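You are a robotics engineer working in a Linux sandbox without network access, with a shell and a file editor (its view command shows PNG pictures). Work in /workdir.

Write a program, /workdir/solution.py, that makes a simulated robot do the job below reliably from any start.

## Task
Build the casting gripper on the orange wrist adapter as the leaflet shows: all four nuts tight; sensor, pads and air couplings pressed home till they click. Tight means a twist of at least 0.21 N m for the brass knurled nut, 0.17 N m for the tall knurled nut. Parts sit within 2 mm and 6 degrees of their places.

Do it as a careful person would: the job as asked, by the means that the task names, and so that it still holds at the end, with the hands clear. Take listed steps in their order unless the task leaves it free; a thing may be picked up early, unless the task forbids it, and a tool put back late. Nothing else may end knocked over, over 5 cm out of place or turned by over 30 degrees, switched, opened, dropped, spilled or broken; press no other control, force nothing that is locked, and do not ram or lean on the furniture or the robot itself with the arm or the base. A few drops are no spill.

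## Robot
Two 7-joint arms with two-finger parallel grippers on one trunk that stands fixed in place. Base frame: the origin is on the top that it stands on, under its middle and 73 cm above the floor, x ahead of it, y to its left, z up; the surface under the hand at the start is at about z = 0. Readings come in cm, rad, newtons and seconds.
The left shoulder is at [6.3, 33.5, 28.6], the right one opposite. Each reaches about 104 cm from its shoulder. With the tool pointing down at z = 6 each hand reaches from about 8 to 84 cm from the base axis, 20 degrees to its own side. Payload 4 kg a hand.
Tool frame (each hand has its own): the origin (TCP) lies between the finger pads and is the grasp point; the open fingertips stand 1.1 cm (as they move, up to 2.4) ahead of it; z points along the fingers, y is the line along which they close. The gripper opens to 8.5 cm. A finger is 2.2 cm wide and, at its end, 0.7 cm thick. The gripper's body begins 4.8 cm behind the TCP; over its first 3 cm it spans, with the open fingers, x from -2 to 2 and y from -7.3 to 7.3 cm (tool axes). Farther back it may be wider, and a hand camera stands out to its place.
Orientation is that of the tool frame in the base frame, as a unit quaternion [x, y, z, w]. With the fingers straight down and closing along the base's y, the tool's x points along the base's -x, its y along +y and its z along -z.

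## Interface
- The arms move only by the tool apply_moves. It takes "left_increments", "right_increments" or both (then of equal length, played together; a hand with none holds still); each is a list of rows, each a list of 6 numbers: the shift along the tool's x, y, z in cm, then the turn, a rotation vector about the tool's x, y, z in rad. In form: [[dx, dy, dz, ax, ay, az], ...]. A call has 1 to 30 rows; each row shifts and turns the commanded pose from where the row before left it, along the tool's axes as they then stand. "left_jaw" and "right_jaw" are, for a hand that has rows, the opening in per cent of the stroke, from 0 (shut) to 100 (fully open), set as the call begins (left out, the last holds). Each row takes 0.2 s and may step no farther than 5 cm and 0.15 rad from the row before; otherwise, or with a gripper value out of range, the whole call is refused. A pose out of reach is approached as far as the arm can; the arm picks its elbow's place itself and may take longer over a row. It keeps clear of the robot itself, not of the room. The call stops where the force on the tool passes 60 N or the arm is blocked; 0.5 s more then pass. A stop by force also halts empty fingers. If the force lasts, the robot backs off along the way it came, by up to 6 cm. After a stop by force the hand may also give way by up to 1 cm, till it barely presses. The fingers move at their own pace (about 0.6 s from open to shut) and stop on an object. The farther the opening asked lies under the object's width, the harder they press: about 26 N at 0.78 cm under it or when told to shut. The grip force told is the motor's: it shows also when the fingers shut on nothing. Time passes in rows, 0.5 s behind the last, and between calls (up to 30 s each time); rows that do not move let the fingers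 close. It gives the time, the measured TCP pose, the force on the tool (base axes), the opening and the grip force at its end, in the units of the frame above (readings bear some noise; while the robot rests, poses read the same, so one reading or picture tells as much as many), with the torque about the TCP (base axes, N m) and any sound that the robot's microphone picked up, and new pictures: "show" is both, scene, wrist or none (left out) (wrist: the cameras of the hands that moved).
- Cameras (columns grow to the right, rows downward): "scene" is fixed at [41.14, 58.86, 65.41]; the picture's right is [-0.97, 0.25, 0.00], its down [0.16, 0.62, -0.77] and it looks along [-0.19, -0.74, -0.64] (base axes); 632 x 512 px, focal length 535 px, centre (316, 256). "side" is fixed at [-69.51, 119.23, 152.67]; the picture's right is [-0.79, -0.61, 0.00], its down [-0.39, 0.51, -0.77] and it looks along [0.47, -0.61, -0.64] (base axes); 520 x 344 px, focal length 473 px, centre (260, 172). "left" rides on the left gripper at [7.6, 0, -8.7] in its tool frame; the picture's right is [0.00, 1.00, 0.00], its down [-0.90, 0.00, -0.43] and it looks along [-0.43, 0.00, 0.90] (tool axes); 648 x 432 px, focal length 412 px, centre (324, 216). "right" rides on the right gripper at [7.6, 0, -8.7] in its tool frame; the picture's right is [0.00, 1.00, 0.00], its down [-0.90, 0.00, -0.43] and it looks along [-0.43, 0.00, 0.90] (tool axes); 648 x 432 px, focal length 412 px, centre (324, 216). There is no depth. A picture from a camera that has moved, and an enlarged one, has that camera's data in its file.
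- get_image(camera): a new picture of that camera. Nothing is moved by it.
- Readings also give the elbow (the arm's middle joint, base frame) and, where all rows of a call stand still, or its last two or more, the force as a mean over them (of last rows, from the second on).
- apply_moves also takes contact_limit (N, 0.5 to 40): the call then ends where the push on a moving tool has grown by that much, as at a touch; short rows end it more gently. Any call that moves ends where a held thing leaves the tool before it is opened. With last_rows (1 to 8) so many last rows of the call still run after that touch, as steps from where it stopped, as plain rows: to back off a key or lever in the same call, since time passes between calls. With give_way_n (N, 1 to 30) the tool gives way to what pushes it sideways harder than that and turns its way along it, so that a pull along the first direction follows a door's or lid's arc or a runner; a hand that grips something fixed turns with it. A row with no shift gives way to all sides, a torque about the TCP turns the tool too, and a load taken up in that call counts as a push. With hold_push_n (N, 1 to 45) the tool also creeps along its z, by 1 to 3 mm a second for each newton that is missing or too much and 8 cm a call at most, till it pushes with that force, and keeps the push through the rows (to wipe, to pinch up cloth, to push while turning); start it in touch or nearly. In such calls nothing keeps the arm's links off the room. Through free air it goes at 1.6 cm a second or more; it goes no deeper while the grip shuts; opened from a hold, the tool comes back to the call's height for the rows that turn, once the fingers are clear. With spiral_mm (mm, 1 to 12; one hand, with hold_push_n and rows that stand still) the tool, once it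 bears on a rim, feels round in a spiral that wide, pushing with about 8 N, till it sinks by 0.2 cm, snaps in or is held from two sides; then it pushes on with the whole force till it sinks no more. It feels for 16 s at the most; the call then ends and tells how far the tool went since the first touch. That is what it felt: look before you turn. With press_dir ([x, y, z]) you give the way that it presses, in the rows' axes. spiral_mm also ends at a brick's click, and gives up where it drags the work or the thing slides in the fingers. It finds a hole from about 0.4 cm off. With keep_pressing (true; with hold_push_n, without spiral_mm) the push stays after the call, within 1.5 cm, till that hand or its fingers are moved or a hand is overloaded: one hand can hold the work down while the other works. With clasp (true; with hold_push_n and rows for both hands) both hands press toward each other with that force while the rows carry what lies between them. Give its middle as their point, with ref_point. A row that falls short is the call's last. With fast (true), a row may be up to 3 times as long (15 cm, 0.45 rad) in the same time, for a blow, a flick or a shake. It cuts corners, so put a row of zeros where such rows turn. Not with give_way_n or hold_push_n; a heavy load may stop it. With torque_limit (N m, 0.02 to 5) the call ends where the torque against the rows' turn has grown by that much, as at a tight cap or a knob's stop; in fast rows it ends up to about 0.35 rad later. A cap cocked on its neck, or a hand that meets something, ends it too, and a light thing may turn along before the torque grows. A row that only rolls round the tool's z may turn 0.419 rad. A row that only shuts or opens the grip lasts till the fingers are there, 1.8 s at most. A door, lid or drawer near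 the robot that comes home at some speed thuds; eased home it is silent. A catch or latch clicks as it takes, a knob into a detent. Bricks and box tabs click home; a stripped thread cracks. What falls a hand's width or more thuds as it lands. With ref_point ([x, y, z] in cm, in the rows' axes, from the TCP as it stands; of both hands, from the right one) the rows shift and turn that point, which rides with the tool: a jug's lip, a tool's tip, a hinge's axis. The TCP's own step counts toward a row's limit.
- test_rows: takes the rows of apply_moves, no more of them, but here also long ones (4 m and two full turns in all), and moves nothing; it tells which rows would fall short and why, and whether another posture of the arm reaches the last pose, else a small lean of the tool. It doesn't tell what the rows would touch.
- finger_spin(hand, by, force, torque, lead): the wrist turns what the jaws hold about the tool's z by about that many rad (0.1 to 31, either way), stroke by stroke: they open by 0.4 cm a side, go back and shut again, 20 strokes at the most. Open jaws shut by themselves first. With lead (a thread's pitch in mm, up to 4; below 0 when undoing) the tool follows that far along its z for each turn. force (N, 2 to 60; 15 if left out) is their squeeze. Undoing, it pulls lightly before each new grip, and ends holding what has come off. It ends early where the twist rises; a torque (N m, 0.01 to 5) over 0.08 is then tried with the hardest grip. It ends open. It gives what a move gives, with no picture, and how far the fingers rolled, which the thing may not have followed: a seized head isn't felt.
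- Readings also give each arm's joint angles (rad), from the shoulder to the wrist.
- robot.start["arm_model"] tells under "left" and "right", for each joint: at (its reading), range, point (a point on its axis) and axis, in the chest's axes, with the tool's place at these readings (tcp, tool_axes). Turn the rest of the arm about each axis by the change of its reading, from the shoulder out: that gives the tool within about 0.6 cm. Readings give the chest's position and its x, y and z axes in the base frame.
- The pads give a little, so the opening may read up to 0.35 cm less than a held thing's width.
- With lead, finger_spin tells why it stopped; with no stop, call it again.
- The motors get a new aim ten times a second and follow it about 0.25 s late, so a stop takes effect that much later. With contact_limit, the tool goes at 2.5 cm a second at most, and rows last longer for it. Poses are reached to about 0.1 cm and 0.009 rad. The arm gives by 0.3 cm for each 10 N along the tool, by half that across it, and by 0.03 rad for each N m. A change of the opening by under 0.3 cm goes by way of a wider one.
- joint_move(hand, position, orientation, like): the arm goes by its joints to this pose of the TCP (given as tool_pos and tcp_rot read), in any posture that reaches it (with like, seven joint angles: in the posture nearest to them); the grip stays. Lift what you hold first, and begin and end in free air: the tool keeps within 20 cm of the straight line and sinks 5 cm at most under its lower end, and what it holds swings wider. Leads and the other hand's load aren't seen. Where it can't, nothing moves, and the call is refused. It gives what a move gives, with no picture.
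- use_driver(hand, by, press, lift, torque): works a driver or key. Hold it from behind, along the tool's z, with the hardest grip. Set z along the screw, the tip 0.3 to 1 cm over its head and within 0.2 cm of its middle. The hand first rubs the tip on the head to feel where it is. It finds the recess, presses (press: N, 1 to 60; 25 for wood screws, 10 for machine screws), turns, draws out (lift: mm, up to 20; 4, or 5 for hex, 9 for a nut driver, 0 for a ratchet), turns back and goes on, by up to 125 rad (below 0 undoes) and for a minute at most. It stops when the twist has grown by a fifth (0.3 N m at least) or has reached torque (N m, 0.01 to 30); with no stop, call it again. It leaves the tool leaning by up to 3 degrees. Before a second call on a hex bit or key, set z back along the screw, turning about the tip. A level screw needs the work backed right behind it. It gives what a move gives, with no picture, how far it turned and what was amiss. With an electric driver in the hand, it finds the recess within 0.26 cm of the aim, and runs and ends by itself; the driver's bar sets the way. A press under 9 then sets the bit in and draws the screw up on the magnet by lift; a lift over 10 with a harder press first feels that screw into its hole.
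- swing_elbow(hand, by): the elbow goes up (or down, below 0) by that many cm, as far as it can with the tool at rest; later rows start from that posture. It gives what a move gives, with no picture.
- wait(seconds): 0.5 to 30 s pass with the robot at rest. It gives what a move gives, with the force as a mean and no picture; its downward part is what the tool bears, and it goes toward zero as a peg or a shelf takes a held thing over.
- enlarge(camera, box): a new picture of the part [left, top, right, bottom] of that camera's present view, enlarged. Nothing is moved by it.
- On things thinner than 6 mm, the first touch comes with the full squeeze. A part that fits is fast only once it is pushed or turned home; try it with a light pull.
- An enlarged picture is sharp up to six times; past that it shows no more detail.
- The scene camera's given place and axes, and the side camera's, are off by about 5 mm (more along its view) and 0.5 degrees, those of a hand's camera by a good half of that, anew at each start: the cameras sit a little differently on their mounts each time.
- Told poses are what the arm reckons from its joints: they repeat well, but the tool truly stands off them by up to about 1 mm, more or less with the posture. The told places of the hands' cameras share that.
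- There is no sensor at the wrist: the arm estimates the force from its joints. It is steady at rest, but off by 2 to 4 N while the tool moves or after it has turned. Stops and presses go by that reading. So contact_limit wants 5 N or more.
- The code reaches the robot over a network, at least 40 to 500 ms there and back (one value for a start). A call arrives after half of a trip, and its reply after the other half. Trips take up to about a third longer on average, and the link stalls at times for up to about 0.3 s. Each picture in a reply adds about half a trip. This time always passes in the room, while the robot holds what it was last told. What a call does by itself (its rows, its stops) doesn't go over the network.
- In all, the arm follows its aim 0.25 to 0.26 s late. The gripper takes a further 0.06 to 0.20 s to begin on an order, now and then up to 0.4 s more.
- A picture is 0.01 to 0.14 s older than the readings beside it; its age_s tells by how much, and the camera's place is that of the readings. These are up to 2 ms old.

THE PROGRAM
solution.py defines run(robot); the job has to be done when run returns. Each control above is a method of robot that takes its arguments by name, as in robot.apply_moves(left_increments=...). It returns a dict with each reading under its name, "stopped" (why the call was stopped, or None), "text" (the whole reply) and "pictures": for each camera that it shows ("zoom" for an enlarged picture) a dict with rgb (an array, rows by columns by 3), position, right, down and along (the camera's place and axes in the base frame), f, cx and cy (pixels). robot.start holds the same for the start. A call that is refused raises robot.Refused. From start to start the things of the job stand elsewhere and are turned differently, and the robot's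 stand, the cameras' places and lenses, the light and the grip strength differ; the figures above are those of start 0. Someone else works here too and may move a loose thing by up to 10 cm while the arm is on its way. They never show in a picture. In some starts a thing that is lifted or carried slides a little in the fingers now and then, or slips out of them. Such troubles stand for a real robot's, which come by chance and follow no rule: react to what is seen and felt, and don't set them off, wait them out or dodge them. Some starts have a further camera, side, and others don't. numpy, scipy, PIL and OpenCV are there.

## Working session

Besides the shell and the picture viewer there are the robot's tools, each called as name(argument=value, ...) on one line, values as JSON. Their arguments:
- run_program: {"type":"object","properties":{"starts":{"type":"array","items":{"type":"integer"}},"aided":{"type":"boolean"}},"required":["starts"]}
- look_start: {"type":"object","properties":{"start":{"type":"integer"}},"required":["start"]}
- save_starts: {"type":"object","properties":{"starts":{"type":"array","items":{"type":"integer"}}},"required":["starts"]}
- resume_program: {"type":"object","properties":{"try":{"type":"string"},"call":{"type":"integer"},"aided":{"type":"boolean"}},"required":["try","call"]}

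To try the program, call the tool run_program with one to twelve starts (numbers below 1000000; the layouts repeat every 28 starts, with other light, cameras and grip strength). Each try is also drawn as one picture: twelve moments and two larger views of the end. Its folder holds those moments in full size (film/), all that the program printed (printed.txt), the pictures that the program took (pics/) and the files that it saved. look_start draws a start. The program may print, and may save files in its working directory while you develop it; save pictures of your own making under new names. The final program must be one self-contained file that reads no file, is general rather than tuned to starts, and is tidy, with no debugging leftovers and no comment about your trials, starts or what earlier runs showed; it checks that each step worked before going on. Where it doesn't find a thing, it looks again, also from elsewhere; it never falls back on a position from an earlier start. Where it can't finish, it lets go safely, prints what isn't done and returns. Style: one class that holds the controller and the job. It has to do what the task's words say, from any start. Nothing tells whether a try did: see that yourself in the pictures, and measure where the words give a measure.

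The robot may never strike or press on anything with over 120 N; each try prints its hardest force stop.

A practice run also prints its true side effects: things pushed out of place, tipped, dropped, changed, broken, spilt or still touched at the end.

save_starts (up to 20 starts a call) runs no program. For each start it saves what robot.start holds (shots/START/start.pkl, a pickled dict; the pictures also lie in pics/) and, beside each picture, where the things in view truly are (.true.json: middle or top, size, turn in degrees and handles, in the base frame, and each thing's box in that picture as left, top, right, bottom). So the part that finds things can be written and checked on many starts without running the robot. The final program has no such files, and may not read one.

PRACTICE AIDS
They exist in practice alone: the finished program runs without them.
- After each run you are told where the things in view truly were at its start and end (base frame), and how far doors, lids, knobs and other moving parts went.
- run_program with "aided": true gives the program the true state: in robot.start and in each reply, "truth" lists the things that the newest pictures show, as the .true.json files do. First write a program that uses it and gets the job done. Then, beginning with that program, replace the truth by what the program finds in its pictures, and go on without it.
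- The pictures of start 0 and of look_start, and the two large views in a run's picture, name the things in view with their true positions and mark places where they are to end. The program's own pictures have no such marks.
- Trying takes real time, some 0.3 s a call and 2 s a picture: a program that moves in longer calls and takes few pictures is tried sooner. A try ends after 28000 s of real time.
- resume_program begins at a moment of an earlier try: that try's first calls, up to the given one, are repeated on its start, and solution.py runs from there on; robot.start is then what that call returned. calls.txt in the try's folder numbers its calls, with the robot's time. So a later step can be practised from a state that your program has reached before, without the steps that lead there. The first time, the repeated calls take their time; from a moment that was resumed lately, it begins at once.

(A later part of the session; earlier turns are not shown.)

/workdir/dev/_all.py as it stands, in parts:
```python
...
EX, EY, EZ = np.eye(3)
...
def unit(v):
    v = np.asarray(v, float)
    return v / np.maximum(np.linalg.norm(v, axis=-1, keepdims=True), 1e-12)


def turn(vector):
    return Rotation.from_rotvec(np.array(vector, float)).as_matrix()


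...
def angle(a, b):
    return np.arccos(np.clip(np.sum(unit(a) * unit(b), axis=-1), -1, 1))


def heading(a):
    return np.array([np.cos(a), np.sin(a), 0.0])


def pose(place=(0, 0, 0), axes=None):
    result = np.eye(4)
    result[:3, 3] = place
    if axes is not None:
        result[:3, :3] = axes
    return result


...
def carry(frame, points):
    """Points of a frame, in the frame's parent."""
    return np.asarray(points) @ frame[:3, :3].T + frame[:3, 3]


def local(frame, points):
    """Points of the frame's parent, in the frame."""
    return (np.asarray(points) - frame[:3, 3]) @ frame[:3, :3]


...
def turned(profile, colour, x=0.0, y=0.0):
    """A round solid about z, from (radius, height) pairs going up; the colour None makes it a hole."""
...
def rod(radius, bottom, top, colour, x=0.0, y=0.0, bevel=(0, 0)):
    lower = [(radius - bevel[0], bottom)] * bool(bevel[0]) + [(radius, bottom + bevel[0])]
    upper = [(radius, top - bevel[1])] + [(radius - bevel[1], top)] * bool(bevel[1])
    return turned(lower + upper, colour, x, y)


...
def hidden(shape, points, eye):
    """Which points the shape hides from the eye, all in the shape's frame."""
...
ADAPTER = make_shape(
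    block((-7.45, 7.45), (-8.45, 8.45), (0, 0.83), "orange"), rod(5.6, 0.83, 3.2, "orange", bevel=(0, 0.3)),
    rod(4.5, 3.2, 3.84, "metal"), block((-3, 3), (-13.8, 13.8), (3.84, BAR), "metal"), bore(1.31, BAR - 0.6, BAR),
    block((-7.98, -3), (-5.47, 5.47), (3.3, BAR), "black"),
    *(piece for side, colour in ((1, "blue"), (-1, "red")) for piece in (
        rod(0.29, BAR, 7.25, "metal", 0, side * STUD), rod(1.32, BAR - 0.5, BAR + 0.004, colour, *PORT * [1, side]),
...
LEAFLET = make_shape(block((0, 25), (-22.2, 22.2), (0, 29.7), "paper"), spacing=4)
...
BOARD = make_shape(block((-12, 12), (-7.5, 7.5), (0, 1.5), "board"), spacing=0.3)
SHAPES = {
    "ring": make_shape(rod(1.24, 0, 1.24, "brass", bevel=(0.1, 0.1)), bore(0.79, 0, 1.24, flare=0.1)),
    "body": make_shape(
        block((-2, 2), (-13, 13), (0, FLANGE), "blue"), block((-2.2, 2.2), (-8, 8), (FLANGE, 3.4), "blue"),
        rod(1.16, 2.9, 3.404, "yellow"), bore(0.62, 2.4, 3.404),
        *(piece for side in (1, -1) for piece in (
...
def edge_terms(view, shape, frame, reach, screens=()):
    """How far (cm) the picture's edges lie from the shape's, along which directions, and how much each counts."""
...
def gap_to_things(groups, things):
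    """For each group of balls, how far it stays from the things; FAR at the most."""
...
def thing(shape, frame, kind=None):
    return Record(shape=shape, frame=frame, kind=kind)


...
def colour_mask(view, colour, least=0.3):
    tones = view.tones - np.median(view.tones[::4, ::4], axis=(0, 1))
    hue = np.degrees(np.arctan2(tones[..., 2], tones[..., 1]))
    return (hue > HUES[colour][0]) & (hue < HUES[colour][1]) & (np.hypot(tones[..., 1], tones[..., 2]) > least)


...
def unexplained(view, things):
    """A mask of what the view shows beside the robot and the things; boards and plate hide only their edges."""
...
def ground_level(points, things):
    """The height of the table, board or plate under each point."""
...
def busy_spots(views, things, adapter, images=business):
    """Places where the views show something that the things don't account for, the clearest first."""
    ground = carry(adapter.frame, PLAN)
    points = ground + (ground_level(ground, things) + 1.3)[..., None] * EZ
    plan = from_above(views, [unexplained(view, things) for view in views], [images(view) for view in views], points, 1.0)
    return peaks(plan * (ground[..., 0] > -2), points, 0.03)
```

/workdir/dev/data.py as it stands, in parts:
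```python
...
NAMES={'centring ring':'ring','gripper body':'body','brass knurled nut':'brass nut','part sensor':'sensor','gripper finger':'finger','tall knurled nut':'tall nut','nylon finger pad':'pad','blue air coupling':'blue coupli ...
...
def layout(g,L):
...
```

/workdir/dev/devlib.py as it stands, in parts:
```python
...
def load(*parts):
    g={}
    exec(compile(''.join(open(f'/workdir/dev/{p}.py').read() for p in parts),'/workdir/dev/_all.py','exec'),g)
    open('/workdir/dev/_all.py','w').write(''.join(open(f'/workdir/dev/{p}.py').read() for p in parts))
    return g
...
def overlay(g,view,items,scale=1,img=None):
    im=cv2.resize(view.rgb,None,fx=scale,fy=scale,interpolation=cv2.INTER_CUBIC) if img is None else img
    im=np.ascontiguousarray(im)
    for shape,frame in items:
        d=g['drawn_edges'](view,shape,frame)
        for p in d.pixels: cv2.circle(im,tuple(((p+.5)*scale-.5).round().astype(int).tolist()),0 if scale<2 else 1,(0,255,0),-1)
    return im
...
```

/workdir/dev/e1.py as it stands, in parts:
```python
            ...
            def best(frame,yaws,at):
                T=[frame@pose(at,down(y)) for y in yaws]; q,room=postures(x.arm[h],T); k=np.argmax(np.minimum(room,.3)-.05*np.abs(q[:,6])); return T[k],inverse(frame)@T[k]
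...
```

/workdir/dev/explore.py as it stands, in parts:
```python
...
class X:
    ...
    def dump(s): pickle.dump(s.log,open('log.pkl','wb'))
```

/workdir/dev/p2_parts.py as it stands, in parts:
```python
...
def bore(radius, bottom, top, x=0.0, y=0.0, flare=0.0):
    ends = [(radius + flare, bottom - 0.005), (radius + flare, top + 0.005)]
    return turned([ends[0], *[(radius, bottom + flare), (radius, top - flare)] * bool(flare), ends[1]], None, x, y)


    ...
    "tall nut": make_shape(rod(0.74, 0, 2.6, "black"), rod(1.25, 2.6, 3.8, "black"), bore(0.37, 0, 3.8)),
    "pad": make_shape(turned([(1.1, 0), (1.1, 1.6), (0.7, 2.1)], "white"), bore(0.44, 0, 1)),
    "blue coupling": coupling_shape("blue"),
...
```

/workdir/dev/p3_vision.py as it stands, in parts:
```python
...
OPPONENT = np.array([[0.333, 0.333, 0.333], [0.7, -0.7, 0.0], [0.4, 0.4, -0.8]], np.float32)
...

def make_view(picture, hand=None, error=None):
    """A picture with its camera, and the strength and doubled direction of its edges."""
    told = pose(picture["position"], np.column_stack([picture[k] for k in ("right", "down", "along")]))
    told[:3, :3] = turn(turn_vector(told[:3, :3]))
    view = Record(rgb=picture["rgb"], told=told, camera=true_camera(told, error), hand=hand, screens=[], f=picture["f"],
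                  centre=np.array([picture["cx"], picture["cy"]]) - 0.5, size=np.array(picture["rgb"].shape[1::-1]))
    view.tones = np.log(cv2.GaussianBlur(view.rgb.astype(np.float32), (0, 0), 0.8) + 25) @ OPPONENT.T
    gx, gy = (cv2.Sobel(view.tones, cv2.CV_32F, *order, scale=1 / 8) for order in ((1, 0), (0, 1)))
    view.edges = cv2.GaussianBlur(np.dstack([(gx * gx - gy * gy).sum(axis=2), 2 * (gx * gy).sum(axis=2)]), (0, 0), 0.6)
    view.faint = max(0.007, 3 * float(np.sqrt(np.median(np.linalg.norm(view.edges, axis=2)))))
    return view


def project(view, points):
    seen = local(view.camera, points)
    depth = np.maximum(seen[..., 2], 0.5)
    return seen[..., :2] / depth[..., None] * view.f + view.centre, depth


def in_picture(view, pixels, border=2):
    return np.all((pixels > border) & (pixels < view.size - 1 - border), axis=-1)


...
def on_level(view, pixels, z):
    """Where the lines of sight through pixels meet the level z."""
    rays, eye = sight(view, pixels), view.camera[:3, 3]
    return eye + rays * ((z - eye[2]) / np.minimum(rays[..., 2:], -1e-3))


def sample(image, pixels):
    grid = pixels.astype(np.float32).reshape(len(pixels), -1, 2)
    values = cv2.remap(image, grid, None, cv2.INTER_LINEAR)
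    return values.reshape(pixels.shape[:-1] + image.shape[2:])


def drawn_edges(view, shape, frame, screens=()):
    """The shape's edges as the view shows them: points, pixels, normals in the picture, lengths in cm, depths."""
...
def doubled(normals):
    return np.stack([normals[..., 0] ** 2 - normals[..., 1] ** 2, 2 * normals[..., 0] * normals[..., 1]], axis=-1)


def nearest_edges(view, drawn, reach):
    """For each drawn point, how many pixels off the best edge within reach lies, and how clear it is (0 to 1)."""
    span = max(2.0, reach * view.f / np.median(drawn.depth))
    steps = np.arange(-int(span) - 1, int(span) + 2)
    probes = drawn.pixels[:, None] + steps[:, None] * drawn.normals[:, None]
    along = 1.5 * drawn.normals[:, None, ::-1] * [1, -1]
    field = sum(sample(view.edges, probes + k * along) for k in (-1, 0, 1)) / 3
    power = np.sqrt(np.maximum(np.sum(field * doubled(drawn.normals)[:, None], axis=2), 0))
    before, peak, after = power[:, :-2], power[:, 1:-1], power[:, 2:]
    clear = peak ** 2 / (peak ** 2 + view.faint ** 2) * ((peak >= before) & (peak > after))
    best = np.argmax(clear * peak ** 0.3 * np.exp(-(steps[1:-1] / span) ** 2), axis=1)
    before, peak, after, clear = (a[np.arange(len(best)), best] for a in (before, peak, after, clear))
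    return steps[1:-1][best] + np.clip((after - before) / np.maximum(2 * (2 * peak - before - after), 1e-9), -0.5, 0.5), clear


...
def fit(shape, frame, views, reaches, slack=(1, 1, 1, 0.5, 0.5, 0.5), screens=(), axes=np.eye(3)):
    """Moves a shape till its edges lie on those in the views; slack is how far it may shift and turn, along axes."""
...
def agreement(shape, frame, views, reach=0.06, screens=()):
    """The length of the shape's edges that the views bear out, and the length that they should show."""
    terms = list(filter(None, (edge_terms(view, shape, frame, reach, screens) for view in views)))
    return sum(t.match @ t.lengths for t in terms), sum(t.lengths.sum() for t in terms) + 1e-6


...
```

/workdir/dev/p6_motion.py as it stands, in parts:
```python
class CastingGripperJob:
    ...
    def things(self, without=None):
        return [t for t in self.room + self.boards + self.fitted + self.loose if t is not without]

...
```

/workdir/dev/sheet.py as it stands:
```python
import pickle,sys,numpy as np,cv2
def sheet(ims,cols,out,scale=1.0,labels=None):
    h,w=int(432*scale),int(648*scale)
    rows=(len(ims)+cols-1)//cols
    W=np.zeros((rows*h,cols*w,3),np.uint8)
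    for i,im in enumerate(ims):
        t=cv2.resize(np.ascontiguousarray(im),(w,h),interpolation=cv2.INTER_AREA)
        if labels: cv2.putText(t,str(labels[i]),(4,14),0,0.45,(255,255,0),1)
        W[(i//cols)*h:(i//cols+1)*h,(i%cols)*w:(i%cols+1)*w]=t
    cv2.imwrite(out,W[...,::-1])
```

```bash
cd /workdir; cat > dev/p5b_identify.py <<'EOF'


TILTS = {"ring": (0, 30, 90), "brass nut": (0, 25, 53, 90, 180), "sensor": (0, 25, 87, 180), "tall nut": (0, 25, 80, 180),
         "pad": (0, 30, 90, 128, 180), "blue coupling": (0, 25, 87, 180), "red coupling": (0, 25, 87, 180)}
LEANS = {"finger": [(0, 0), (0, -20), (0, 20), (20, 0), (-20, 0), (90, 0), (-90, 0), (0, -90), (0, -70), (0, -115), (180, 38)],
         "body": [(0, 0), (90, 0), (-90, 0), (160, 0), (-160, 0)]}
COLOURS = {"ring": "brass", "brass nut": "brass", "sensor": "yellow", "tall nut": "black", "pad": "white", "finger": "metal",
           "body": "blue", "blue coupling": "blue", "red coupling": "red"}


def attitudes(kind):
    """The ways that a part can stand, lie or lean, as axes."""
    leans = LEANS.get(kind) or [(0, tilt) for tilt in TILTS[kind]]
    for roll, pitch in np.radians(leans):
        count = 24 if kind == "finger" else 48 if kind == "body" else 1 + int(15 * np.sin(pitch))
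        for yaw in np.arange(count) * 2 * np.pi / count:
            yield turn(yaw * EZ) @ turn(pitch * EY) @ turn(roll * EX)


def reduced(view, factor):
    """The view with fewer pixels, and so with less grain."""
    size = (view.size * factor).round().astype(int)
    rgb = cv2.resize(view.rgb.astype(np.float32), size.tolist(), interpolation=cv2.INTER_AREA)
    smaller = Record(**{**vars(view), "rgb": rgb, "size": size, "f": view.f * factor, "centre": (view.centre + 0.5) * size / view.size - 0.5})
    find_edges(smaller)
    return smaller


def has_colour(view, colour):
    if colour in ("brass", "yellow", "red", "blue"):
        return colour_mask(view, "brass" if colour == "yellow" else colour, 0.22)
    tones = view.tones - np.median(view.tones[::4, ::4], axis=(0, 1))
    grey = np.hypot(tones[..., 1], tones[..., 2]) < 0.22
    dark = view.tones[..., 0] < np.log(25 + 48)
    return grey & (dark if colour == "black" else ~dark if colour == "white" else True)


def colour_share(view, part, things):
    """How much of the part's main colour shows where it should."""
    mask = np.zeros(view.rgb.shape[:2], np.uint8)
    for solid in sorted(part.shape.solids, key=lambda s: s.colour != COLOURS[part.kind]):
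        hull = cv2.convexHull(project(view, carry(part.frame, solid.rim))[0].round().astype(np.int32))
        cv2.fillConvexPoly(mask, hull, int(solid.colour == COLOURS[part.kind]))
    pixels = np.argwhere(mask)[:, ::-1]
    pixels = pixels[::len(pixels) // 150 + 1]
    if not len(pixels):
        return 0.5
    points = on_level(view, pixels, carry(part.frame, part.shape.middle)[2])
    shown = ~np.any([hidden(t.shape, local(t.frame, points), local(t.frame, view.camera[:3, 3])) for t in view.screens + things], axis=0)
    return (has_colour(view, COLOURS[part.kind])[pixels[shown, 1], pixels[shown, 0]].sum() + 2) / (shown.sum() + 4)


def guesses(view, spot, kinds, things, radius):
    """Parts of these kinds, laid where their edges best meet those that the view shows near the spot; the best first."""
    depth = project(view, spot)[1]
    view = reduced(view, min(1, 15 * depth / view.f))
    power = np.linalg.norm(view.edges, axis=2)
    clear = power / (power + view.faint ** 2) * unexplained(view, things)
    ways = doubled(np.array([heading(a)[:2] for a in np.arange(8) * np.pi / 8]))
    maps = clear * np.maximum(unit(view.edges) @ ways.T, 0).transpose(2, 0, 1) ** 2
    reach = 2 * int(radius * view.f / depth / 2)
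    maps = np.array([np.pad(cv2.blur(cv2.dilate(m, np.ones((3, 3))), (3, 3)), reach, constant_values=0.2) for m in maps], np.float32)
    windows = np.lib.stride_tricks.sliding_window_view(maps, (2 * reach + 1,) * 2, axis=(1, 2))[..., ::2, ::2]
    found = []
    for kind in kinds:
        shape = SHAPES[kind]
        for axes in attitudes(kind):
            frame = pose(spot - axes @ shape.middle, axes)
            drawn = drawn_edges(view, shape, frame)
            if len(drawn.points) < 4:
                continue
            some = slice(None, None, len(drawn.points) // 90 + 1)
            x, y = drawn.pixels[some].round().astype(int).T
            scores = np.tensordot(drawn.lengths[some], windows[np.argmax(doubled(drawn.normals[some]) @ ways.T, axis=1), y, x] - 0.3, 1) * some.step
            shift = np.array(np.unravel_index(scores.argmax(), scores.shape))[::-1] * 2 - reach
            found.append((scores.max(), kind, axes, project(view, spot)[0] + shift))
    for _, kind, axes, pixel in sorted(found, key=lambda guess: -guess[0]):
        shape = SHAPES[kind]
        points = (shape.points - shape.middle) @ axes.T
        middle = on_level(view, pixel, spot[2])
        for _ in range(2):
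            middle = on_level(view, pixel, np.max(ground_level(middle + points, things) - points[:, 2]))
        yield thing(shape, pose(middle - axes @ shape.middle, axes), kind)


def gap_below(part, things):
    points = carry(part.frame, part.shape.points)
    return np.min(points[:, 2] - ground_level(points, things))


def judge(part, views, things):
    """Fits a part to the views, and notes how well they bear it out."""
    screens = [t for t in things if gap_to_things(np.array([[[*carry(part.frame, part.shape.middle), part.shape.radius]]]), [t])[0] < 4]
    part.frame = fit(part.shape, part.frame, views, (0.35, 0.25, 0.18, 0.12, 0.08), (0.6, 0.6, 0.6, 0.3, 0.3, 0.3), screens)
    met, due = agreement(part.shape, part.frame, views[:1], 0.07, screens)
    others = agreement(part.shape, part.frame, views[1:], 0.1, screens)
    part.share, part.colour, part.gap = met / due, colour_share(views[0], part, screens), gap_below(part, things)
    part.others = others[0] / others[1]
    part.score = met - 0.35 * due + (others[0] - 0.35 * others[1]) / max(len(views) - 1, 1) - 20 * max(0, 0.7 - part.colour) - 10 * max(0, abs(part.gap) - 0.3)
    return part


def showing(views, place, things, count):
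    """The views that show a place best."""
    clear = [v for v in views if in_picture(v, project(v, place)[0], 15) and not any(
        hidden(t.shape, local(t.frame, place[None]), local(t.frame, v.camera[:3, 3]))[0] for t in v.screens + things)]
    return sorted(clear, key=lambda v: project(v, place)[1] / v.f)[:count]


def identify(view, others, spot, kinds, things, radius=3.0):
    """The parts that a view may show near a spot, the likeliest first; other views help with the depth."""
    pixel, depth = project(view, spot)
    near = np.linalg.norm(np.dstack(np.indices(view.rgb.shape[:2])[::-1]) - pixel, axis=2) < radius * view.f / depth
    free = near * unexplained(view, things) * (depth / view.f) ** 2
    kinds = [kind for kind in kinds if np.sum(free * has_colour(view, COLOURS[kind])) > 0.25]
    tried, parts = [], []
    for part in guesses(view, spot, kinds, things, radius):
        if sum(p.kind == part.kind for p in parts) < 5 and colour_share(view, part, []) > 0.3:
            parts.append(part)
        if len(parts) == 10:
            break
    views = [view] + showing(others, spot, things, 3)
    return sorted((judge(part, views, things) for part in parts), key=lambda part: -part.score)
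EOF
python3 - <<'EOF'
s=open('/workdir/dev/p3_vision.py').read()
s=s.replace('''def make_view(picture, hand=None, error=None):
    """A picture with its camera, and the strength and doubled direction of its edges."""
''','''def find_edges(view):
    """Adds to a view its tones, the strength and doubled direction of its edges, and the strength of its grain."""
    view.tones = np.log(cv2.GaussianBlur(view.rgb.astype(np.float32), (0, 0), 0.8) + 25) @ OPPONENT.T
    gx, gy = (cv2.Sobel(view.tones, cv2.CV_32F, *order, scale=1 / 8) for order in ((1, 0), (0, 1)))
    view.edges = cv2.GaussianBlur(np.dstack([(gx * gx - gy * gy).sum(axis=2), 2 * (gx * gy).sum(axis=2)]), (0, 0), 0.6)
    view.faint = max(0.007, 3 * float(np.sqrt(np.median(np.linalg.norm(view.edges, axis=2)))))


def make_view(picture, hand=None, error=None):
''')
a=s.index('    view.tones = np.log',s.index('def make_view')); b=s.index('    return view',a)
s=s[:a]+'    find_edges(view)\n'+s[b:]
open('/workdir/dev/p3_vision.py','w').write(s)
EOF
cat > dev/t_id.py <<'EOF'
import os; os.environ['OMP_NUM_THREADS']=os.environ['OPENBLAS_NUM_THREADS']='1'
import sys; sys.path.insert(0,'/workdir/dev')
from devlib import *
from data import *
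from multiprocessing import Pool
cv2.setNumThreads(1)
g=load('p0_head','p1_shapes','p2_parts','p3_vision','p4_space','p5_find','p5b_identify'); globals().update(g)
FU=pickle.load(open('/workdir/dev/furn.pkl','rb'))
def one(L):
    D=layout(g,L); A=thing(ADAPTER,D.adapter); things=[A,thing(BOARD,FU[L][0]),thing(BOARD,FU[L][1]),thing(LEAFLET,FU[L][2])]
    t=[t for t in D.parts if t['kind']=='body'][0]
    things.append(thing(SHAPES['body'],pose([*t['centre'][:2],0],turn(np.radians(t['yaw']-90)*EZ))))
    S=busy_spots(D.survey,things,A); R=[]
    for i,v in enumerate(D.close):
        t=v.tag; k=NAMES.get(t['name'])
        if k in(None,'body'): continue
        st,spot=min(S,key=lambda s:np.linalg.norm((s[1]-t['centre'])[:2])); t0=time.time()
        spot=spot if np.linalg.norm((spot-t['centre'])[:2])<2.8 else np.array(t['centre'])+[1,0,0]
        P=identify(v,D.survey,spot,[k for k in SHAPES if k!='body'],things)
        def info(p): return dict(kind=p.kind,tilt=np.degrees(angle(p.frame[:3,2],EZ)),err=carry(p.frame,p.shape.middle)-t['centre'],score=p.score,share=p.share,others=p.others,colour=p.colour,gap=p.gap,frame=p.frame)
        R.append(dict(L=L,i=i,kind=k,truth=t,strength=st,dt=time.time()-t0,P=[info(p) for p in P]))
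    return R
def good(r,p): 
    dt=abs(p['tilt']-r['truth']['tilt'])
    return p['kind']==r['kind'] and np.linalg.norm(p['err'])<.5 and (dt<10 or r['kind']=='ring' and dt>170)
def show(p): return '%s T%.0f e%s sc%.1f sh%.2f/%.2f c%.2f g%.2f'%(p['kind'],p['tilt'],p['err'].round(1),p['score'],p['share'],p['others'],p['colour'],p['gap'])
if __name__=='__main__':
    Ls=[int(a) for a in sys.argv[1:]] or range(28)
    R=sum(Pool(2).map(one,Ls,1),[]); pickle.dump(R,open('/tmp/id.pkl','wb'))
    for r in R:
        if not r['P'] or not good(r,r['P'][0]):
            gd=[p for p in r['P'] if good(r,p)]
            print(r['L'],r['i'],r['kind'],r['truth']['tilt'],'->',r['P'] and show(r['P'][0]),'| right:',gd and show(gd[0]))
    print(len(R),'time',np.mean([r['dt'] for r in R]))
    for k in SHAPES:
        G=[r for r in R if r['kind']==k and r['P'] and good(r,r['P'][0])]
        if G: print(k,len(G),*[f+' '+str(np.percentile([r['P'][0][f] for r in G],[0,10,50]).round(2)) for f in('score','share','others','colour')],'spot',np.percentile([r['strength'] for r in G],[0,10]).round(2),'margin',np.percentile([r['P'][0]['score']-max([p['score'] for p in r['P'] if not good(r,p)]+[-9]) for r in G],[0,10]).round(1))
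EOF
time python3 dev/t_id.py 0 1 2 3 4 5
```

```text
0 15 brass nut 90 -> ring T89 e[-0.4  0.2  0.1] sc-1.2 sh0.34/0.30 c0.91 g0.20 | right: []
1 2 finger 24 -> pad T86 e[ 2.5 -1.  -0.7] sc-3.3 sh0.11/0.28 c0.99 g-0.02 | right: finger T20 e[-0.   0.1 -0.2] sc-12.5 sh0.16/0.24 c0.99 g-0.26
1 13 pad 90 -> pad T123 e[0.2 0.1 0. ] sc-1.7 sh0.29/0.30 c0.95 g-0.10 | right: []
2 15 finger 22 -> pad T177 e[ 1.9 -0.8 -1.6] sc-6.0 sh0.19/0.11 c0.76 g-0.16 | right: finger T21 e[-0.   0.1 -0. ] sc-7.4 sh0.19/0.34 c0.94 g0.01
2 19 finger 22 -> pad T91 e[ 1.6  0.4 -2.1] sc-2.9 sh0.35/0.12 c0.92 g-0.11 | right: []
2 20 finger 22 -> pad T87 e[ 2.  -0.  -2.2] sc-4.9 sh0.32/0.11 c0.62 g-0.21 | right: finger T20 e[0.  0.1 0.2] sc-12.4 sh0.22/0.16 c0.99 g-0.11
3 6 finger 12 -> pad T124 e[-0.9  1.7 -1.6] sc-0.7 sh0.57/0.12 c0.99 g-0.15 | right: finger T17 e[-0.1 -0.   0.2] sc-1.1 sh0.32/0.35 c0.92 g-0.12
4 9 finger 90 -> pad T118 e[-0.7 -1.5  0. ] sc-5.6 sh0.25/0.08 c0.96 g-0.00 | right: finger T90 e[ 0.   0.  -0.1] sc-6.9 sh0.23/0.27 c0.99 g-0.13
5 12 tall nut 87 -> tall nut T81 e[-0.2 -0.5 -0.2] sc-2.7 sh0.22/0.32 c0.82 g-0.20 | right: tall nut T87 e[0.2 0.2 0.3] sc-5.9 sh0.38/0.32 c0.94 g-0.89
5 13 tall nut 87 -> tall nut T77 e[-0.5 -0.2 -0. ] sc-5.0 sh0.29/0.14 c0.94 g-0.06 | right: tall nut T79 e[ 0.2 -0.1 -0.1] sc-9.4 sh0.18/0.13 c0.60 g-0.08
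82 time 0.6768466292358026
ring 7 score [ 6.12  6.21 11.12] share [0.48 0.49 0.61] others [0.4  0.4  0.43] colour [0.76 0.76 0.79] spot [0.6 0.6] margin [7.2 9.1]
brass nut 12 score [2.45 3.18 5.29] share [0.41 0.44 0.5 ] others [0.43 0.47 0.52] colour [0.92 0.92 0.95] spot [0.45 0.45] margin [0.7 1.3]
sensor 6 score [2.5  2.58 4.41] share [0.46 0.52 0.64] others [0.31 0.33 0.4 ] colour [0.94 0.94 0.95] spot [0.39 0.39] margin [2.7 3.3]
finger 11 score [-2.97 -1.08  6.84] share [0.26 0.29 0.42] others [0.32 0.33 0.41] colour [0.73 0.77 0.99] spot [0.36 0.36] margin [2.2 2.6]
tall nut 12 score [-3.75  2.26  3.58] share [0.28 0.44 0.5 ] others [0.23 0.32 0.41] colour [0.68 0.89 0.96] spot [0.35 0.36] margin [1.8 3. ]
pad 12 score [3.43 6.17 7.84] share [0.45 0.52 0.73] others [0.45 0.47 0.53] colour [0.74 0.8  0.98] spot [0.26 0.32] margin [4.5 6. ]
blue coupling 6 score [-1.06  0.72  2.67] share [0.3  0.39 0.5 ] others [0.29 0.29 0.33] colour [0.7  0.78 0.92] spot [0.37 0.39] margin [2.4 3.2]
red coupling 6 score [-0.95 -0.23  2.4 ] share [0.37 0.4  0.47] others [0.29 0.29 0.3 ] colour [0.8  0.83 0.88] spot [0.44 0.44] margin [2.4 2.8]
real	0m30.812s
user	0m59.531s
sys	0m0.655s
```

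```bash
cd /workdir; cat > dev/v_id.py <<'EOF'
import sys; sys.path.insert(0,'/workdir/dev')
from t_id import *
R=pickle.load(open('/tmp/id.pkl','rb')); ims=[]; lab=[]; D=None
for r in [r for r in R if not r['P'] or not good(r,r['P'][0])][:12]:
    if D is None or D.L!=r['L']: D=layout(g,r['L']); D.L=r['L']
    v=D.close[r['i']]; gd=[p for p in r['P'] if good(r,p)]; p=(gd or r['P'] or [None])[0]
    im=np.clip(v.rgb*1.6,0,255).astype(np.uint8)
    if p:
        t=edge_terms(v,SHAPES[p['kind']],p['frame'],.07)
        for px,m in zip(t.pixels,t.match): cv2.circle(im,px.round().astype(int).tolist(),2,(int(255*(1-m)),int(255*m),0),-1)
    ims.append(im); lab.append('%d %d faint %.3f'%(r['L'],r['i'],v.faint))
sheet(ims,4,'/tmp/s.png',.72,lab)
EOF
python3 dev/v_id.py
```

```text
(no output)
```

View /tmp/s.png

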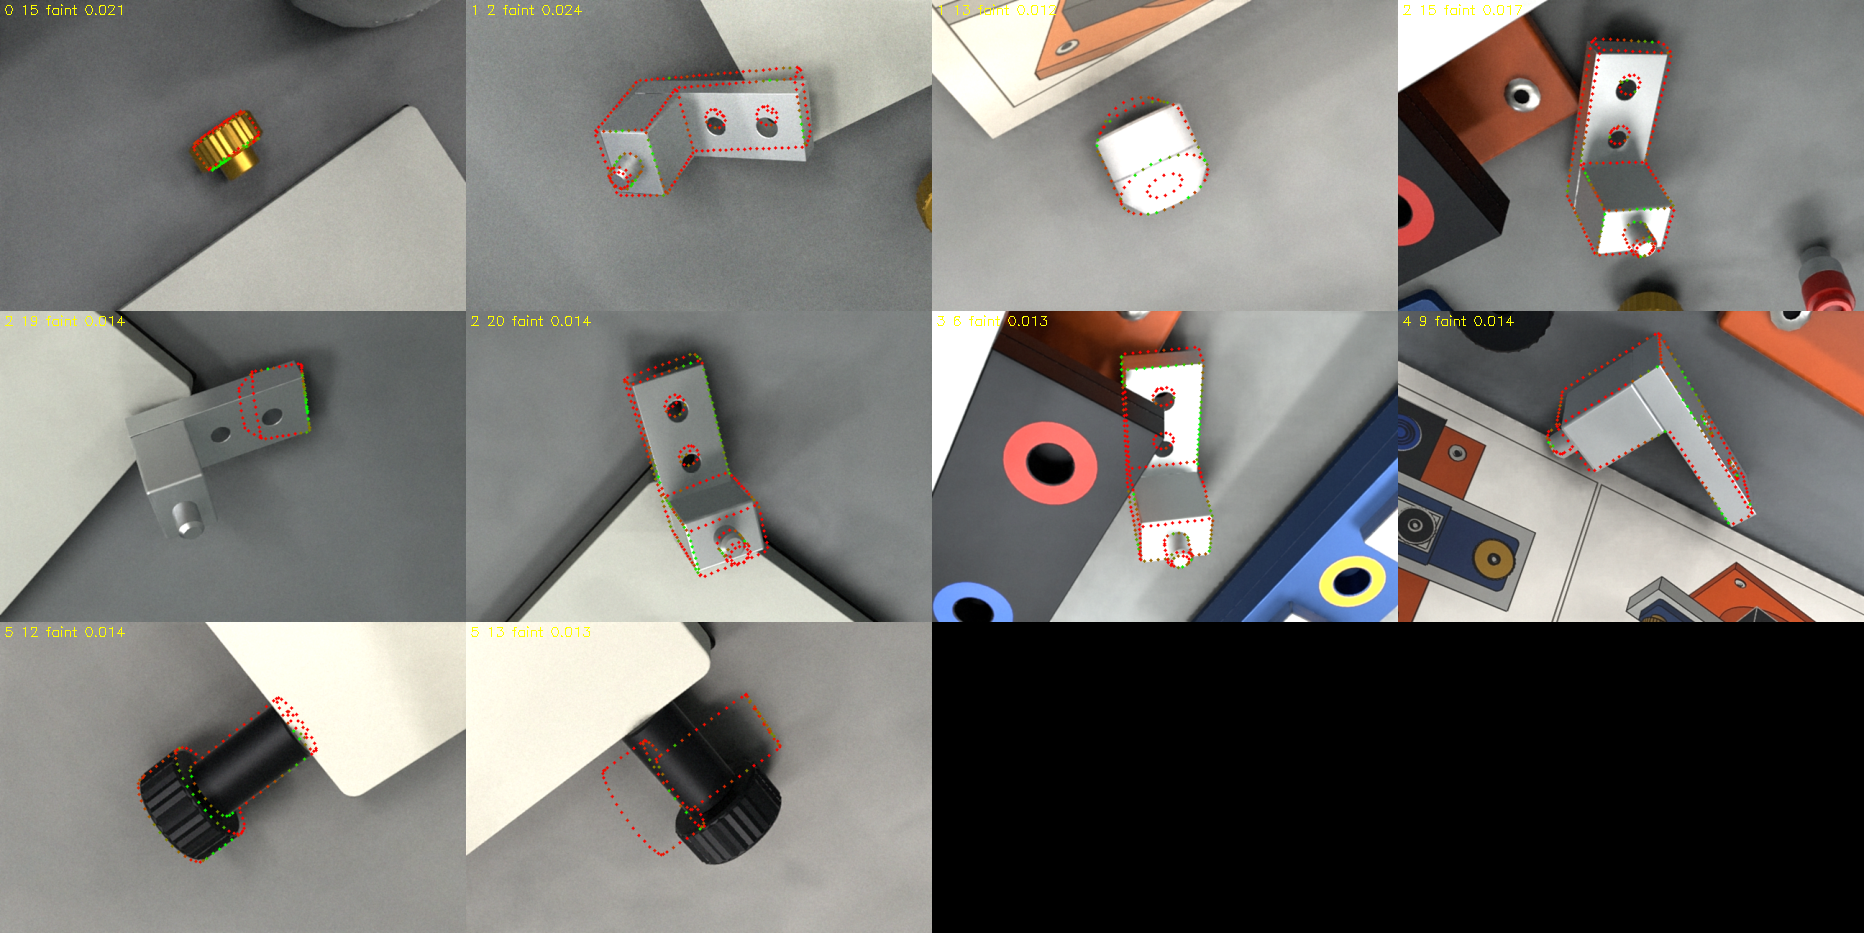

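```bash
cd /workdir; python3 - <<'EOF'
s=open('/workdir/dev/p3_vision.py').read()
a=s.index('def find_edges'); b=s.index('def make_view')
s=s[:a]+'''def edge_layer(rgb, scale):
    """A picture with fewer pixels: its tones, its edges (strength and doubled direction), and how faint an edge may be."""
    rgb = cv2.resize(rgb.astype(np.float32), None, fx=1 / scale, fy=1 / scale, interpolation=cv2.INTER_AREA)
    tones = np.log(cv2.GaussianBlur(rgb, (0, 0), 0.8) + 25) @ OPPONENT.T
    gx, gy = (cv2.Sobel(tones, cv2.CV_32F, *order, scale=1 / 8) for order in ((1, 0), (0, 1)))
    edges = cv2.GaussianBlur(np.dstack([(gx * gx - gy * gy).sum(axis=2), 2 * (gx * gy).sum(axis=2)]), (0, 0), 0.6)
    power = np.linalg.norm(edges, axis=2)
    return Record(scale=scale, tones=tones, edges=edges, power=power, faint=max(0.009, 2.5 * float(np.sqrt(np.median(power)))))


def layer_for(view, pixels):
    """The coarsest layer whose pixels span no more than so many of the view's."""
    return view.layers[int(np.clip(np.log2(pixels), 0, len(view.layers) - 1))]


'''+s[b:]
s=s.replace("    find_edges(view)\n","    view.layers = [edge_layer(view.rgb, scale) for scale in (1, 2, 4)]\n    view.tones = view.layers[0].tones\n")
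s=s.replace('''    span = max(2.0, reach * view.f / np.median(drawn.depth))
    steps = np.arange(-int(span) - 1, int(span) + 2)
    probes = drawn.pixels[:, None] + steps[:, None] * drawn.normals[:, None]
''','''    span = max(2.0, reach * view.f / np.median(drawn.depth))
    layer = layer_for(view, span / 2.5)
    span /= layer.scale
    steps = np.arange(-int(span) - 1, int(span) + 2)
    probes = (drawn.pixels[:, None] + 0.5) / layer.scale - 0.5 + steps[:, None] * drawn.normals[:, None]
''')
s=s.replace("sample(view.edges, probes","sample(layer.edges, probes").replace("(peak ** 2 + view.faint ** 2) * ((peak","(peak ** 2 + layer.faint ** 2) * ((peak")
s=s.replace("    return steps[1:-1][best] + np.clip((after - before) / np.maximum(2 * (2 * peak - before - after), 1e-9), -0.5, 0.5), clear",
"""    between = np.clip((after - before) / np.maximum(2 * (2 * peak - before - after), 1e-9), -0.5, 0.5)
    return (steps[1:-1][best] + between) * layer.scale, np.maximum(1.25 * clear - 0.25, 0)""")
open('/workdir/dev/p3_vision.py','w').write(s)
s=open('/workdir/dev/p5_find.py').read()
s=s.replace('''    power = np.linalg.norm(view.edges, axis=2)
    return power / (power + 4 * view.faint ** 2)''','''    layer = view.layers[0]
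    return layer.power / (layer.power + 6 * layer.faint ** 2)''')
open('/workdir/dev/p5_find.py','w').write(s)
s=open('/workdir/dev/p5b_identify.py').read()
a=s.index('def reduced'); b=s.index('def has_colour'); s=s[:a]+s[b:]
s=s.replace('''    view = reduced(view, min(1, 15 * depth / view.f))
    power = np.linalg.norm(view.edges, axis=2)
    clear = power / (power + view.faint ** 2) * unexplained(view, things)
''','''    layer = layer_for(view, view.f / depth / 9)
    clear = layer.power / (layer.power + 2 * layer.faint ** 2) * cv2.resize(unexplained(view, things), layer.power.shape[::-1])
''').replace("unit(view.edges)","unit(layer.edges)").replace("reach = 2 * int(radius * view.f / depth / 2)","reach = 2 * int(radius * view.f / depth / layer.scale / 2)")
s=s.replace("x, y = drawn.pixels[some].round().astype(int).T","x, y = (drawn.pixels[some] / layer.scale).astype(int).T").replace("project(view, spot)[0] + shift))","project(view, spot)[0] + shift * layer.scale))")
s=s.replace("1 + int(15 * np.sin(pitch))","1 + int(23 * np.sin(pitch))").replace("(0.35, 0.25, 0.18, 0.12, 0.08)","(0.5, 0.4, 0.3, 0.3, 0.2, 0.2, 0.12, 0.12)").replace("views[:1], 0.07","views[:1], 0.12").replace("views[1:], 0.1,","views[1:], 0.15,")
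open('/workdir/dev/p5b_identify.py','w').write(s)
EOF
sed -i 's/v.faint/v.layers[0].faint/; s/frame.\],.07)/frame'"'"'],.12)/' dev/v_id.py; time python3 dev/t_id.py 0 1 2 3 4 5; python3 dev/v_id.py
```

```text
0 15 brass nut 90 -> ring T92 e[-0.4 -0.1  0.1] sc2.6 sh0.58/0.29 c0.89 g0.11 | right: brass nut T85 e[ 0.1 -0.2  0.1] sc-4.8 sh0.23/0.18 c0.69 g-0.03
1 13 pad 90 -> pad T136 e[-0.   0.1  0.1] sc0.3 sh0.45/0.28 c0.96 g-0.04 | right: []
2 19 finger 22 -> pad T81 e[-2.2  1.1 -0.5] sc-3.8 sh0.28/0.13 c0.95 g0.12 | right: []
3 0 brass nut 0 -> brass nut T10 e[-0.  -0.1 -0.1] sc5.3 sh0.50/0.54 c0.94 g-0.18 | right: []
3 5 finger 12 -> pad T85 e[-2.7  1.4 -1.4] sc-2.3 sh0.45/0.07 c0.95 g0.15 | right: []
5 11 brass nut 0 -> brass nut T12 e[ 0.  -0.1 -0. ] sc5.8 sh0.52/0.54 c0.97 g-0.17 | right: []
5 13 tall nut 87 -> tall nut T73 e[ 0.3 -0.4  1.1] sc-2.1 sh0.36/0.22 c0.81 g-0.24 | right: []
82 time 0.8602421109269305
ring 7 score [ 5.11  7.37 11.54] share [0.43 0.47 0.57] others [0.41 0.42 0.48] colour [0.74 0.75 0.79] spot [0.6 0.6] margin [3.9 4.4]
brass nut 10 score [5.75 6.49 7.87] share [0.55 0.59 0.65] others [0.48 0.52 0.57] colour [0.92 0.92 0.95] spot [0.44 0.45] margin [1.4 1.9]
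sensor 6 score [3.64 4.06 4.96] share [0.58 0.6  0.72] others [0.34 0.36 0.42] colour [0.92 0.93 0.95] spot [0.39 0.39] margin [1.3 1.7]
finger 15 score [ 0.39  7.23 10.79] share [0.45 0.47 0.54] others [0.25 0.38 0.45] colour [0.75 0.84 0.99] spot [0.35 0.35] margin [4.7 8.9]
tall nut 13 score [-0.17  2.7   5.01] share [0.38 0.45 0.56] others [0.31 0.35 0.43] colour [0.66 0.93 0.96] spot [0.35 0.36] margin [0.8 1.9]
pad 12 score [4.1  6.3  8.71] share [0.48 0.62 0.76] others [0.48 0.49 0.57] colour [0.73 0.79 0.98] spot [0.26 0.31] margin [4.  4.9]
blue coupling 6 score [2.97 3.67 4.64] share [0.52 0.54 0.56] others [0.3  0.3  0.36] colour [0.84 0.87 0.9 ] spot [0.36 0.38] margin [2.1 3.8]
red coupling 6 score [3.63 3.78 4.57] share [0.52 0.52 0.58] others [0.26 0.28 0.33] colour [0.87 0.87 0.89] spot [0.43 0.44] margin [1.8 2.3]
real	0m39.075s
user	1m15.612s
sys	0m0.787s
```

```bash
cd /workdir; cat > /tmp/b.py <<'EOF'
import sys; sys.path.insert(0,'/workdir/dev')
from t_id import *
ims=[];lab=[]
for L,i in((0,15),(1,13),(2,19),(5,13)):
    D=layout(g,L); A=thing(ADAPTER,D.adapter); things=[A,thing(BOARD,FU[L][0]),thing(BOARD,FU[L][1]),thing(LEAFLET,FU[L][2])]
    v=D.close[i]; k=NAMES[v.tag['name']]; spot=np.array(v.tag['centre'])+[.5,.3,0]
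    P=list(itertools.islice(guesses(v,spot,[k],things,3),3))
    for p in P: ims.append(overlay(g,v,[(p.shape,p.frame)],2)[150:-150,250:-250]); lab.append('T%.0f'%np.degrees(angle(p.frame[:3,2],EZ)))
    layer=v.layers[2]; ims.append(np.dstack([(255*layer.power/(layer.power+2*layer.faint**2)*cv2.resize(unexplained(v,things),layer.power.shape[::-1])).astype(np.uint8)]*3)[19:-19,31:-31]); lab.append('%.3f'%layer.faint)
sheet(ims,4,'/tmp/s.png',.6,lab)
EOF
python3 /tmp/b.py
```

```text
(no output)
```

View /tmp/s.png

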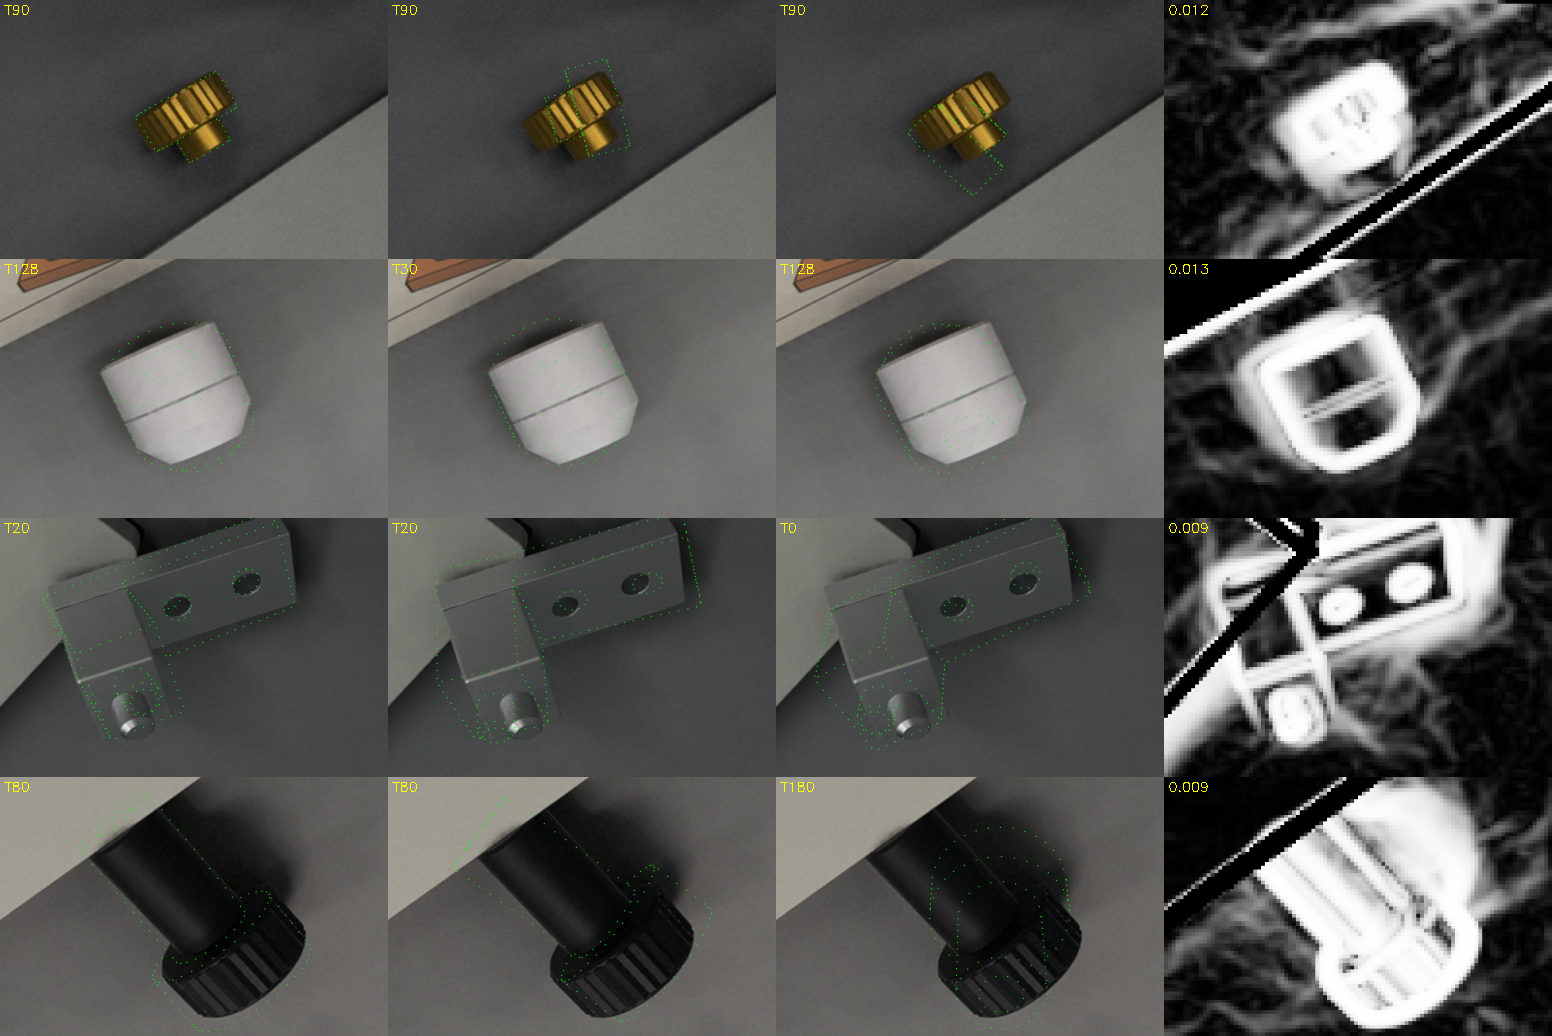

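```bash
cd /workdir; python3 - <<'EOF'
s=open('/workdir/dev/p5b_identify.py').read()
a=s.index("    clear = layer.power /"); b=s.index("    windows = np.lib")
s=s[:a]+'''    ways = doubled(np.array([heading(a)[:2] for a in np.arange(8) * np.pi / 8]))
    free = cv2.resize(unexplained(view, things), layer.power.shape[::-1])
    reach, maps = 2 * int(radius * view.f / depth / layer.scale / 2), []
    for way in ways:
        power = np.sqrt(layer.power) * np.maximum(unit(layer.edges) @ way, 0)
        ridge = np.maximum(power - 1.15 * cv2.GaussianBlur(power, (0, 0), 1.6), 0) ** 2
        clear = cv2.dilate(ridge / (ridge + 0.5 * layer.faint ** 2), np.ones((3, 3)))
        maps.append(np.pad(cv2.blur(clear, (3, 3)) * free + 0.3 * (1 - free), reach, constant_values=0.25))
    maps = np.array(maps, np.float32)
'''+s[b:]
open('/workdir/dev/p5b_identify.py','w').write(s)
s=open('/workdir/dev/p2_parts.py').read()
s=s.replace('''turned([(1.1, 0), (1.1, 1.6), (0.7, 2.1)], "white"), bore(0.44, 0, 1))''','''rod(1.1, 0, 1, "seam"), turned([(1.1, 1), (1.1, 1.6), (0.7, 2.1)], "white"), bore(0.44, 0, 1))''')
open('/workdir/dev/p2_parts.py','w').write(s)
EOF
python3 /tmp/b.py; time python3 dev/t_id.py 0 1 2 3 4 5
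```

```text
2 19 finger 22 -> pad T91 e[ 1.5  0.2 -2.4] sc-3.1 sh0.33/0.21 c0.90 g-0.37 | right: []
3 0 brass nut 0 -> brass nut T10 e[-0.  -0.1 -0.1] sc5.3 sh0.50/0.54 c0.94 g-0.18 | right: []
5 11 brass nut 0 -> brass nut T12 e[ 0.  -0.1 -0. ] sc5.8 sh0.52/0.54 c0.97 g-0.17 | right: brass nut T6 e[0.1 0.1 0.1] sc4.3 sh0.54/0.44 c0.97 g0.06
82 time 0.8959992513424013
ring 7 score [ 5.11  7.37 11.22] share [0.43 0.47 0.57] others [0.41 0.41 0.48] colour [0.74 0.75 0.79] spot [0.6 0.6] margin [3.9 4.8]
brass nut 11 score [5.75 5.9  7.77] share [0.55 0.59 0.63] others [0.46 0.48 0.55] colour [0.92 0.92 0.94] spot [0.44 0.45] margin [0.9 2.1]
sensor 6 score [3.01 3.78 4.93] share [0.58 0.58 0.68] others [0.34 0.36 0.42] colour [0.93 0.94 0.94] spot [0.39 0.39] margin [0.8 1.1]
finger 16 score [0.39 4.47 9.49] share [0.4  0.42 0.51] others [0.25 0.38 0.45] colour [0.75 0.8  0.99] spot [0.35 0.35] margin [2.9 8.7]
tall nut 14 score [2.54 3.06 5.51] share [0.36 0.4  0.58] others [0.37 0.39 0.45] colour [0.66 0.92 0.97] spot [0.35 0.36] margin [0.8 1.3]
pad 13 score [3.96 6.25 8.69] share [0.44 0.56 0.67] others [0.47 0.47 0.51] colour [0.84 0.99 0.99] spot [0.26 0.31] margin [3.4 5.5]
blue coupling 6 score [2.97 3.85 5.25] share [0.53 0.54 0.57] others [0.3  0.3  0.36] colour [0.88 0.89 0.93] spot [0.36 0.38] margin [2.8 4.5]
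red coupling 6 score [1.45 2.54 4.23] share [0.43 0.47 0.54] others [0.26 0.28 0.34] colour [0.79 0.83 0.87] spot [0.43 0.44] margin [0.3 1.6]
real	0m40.796s
user	1m18.672s
sys	0m0.421s
```

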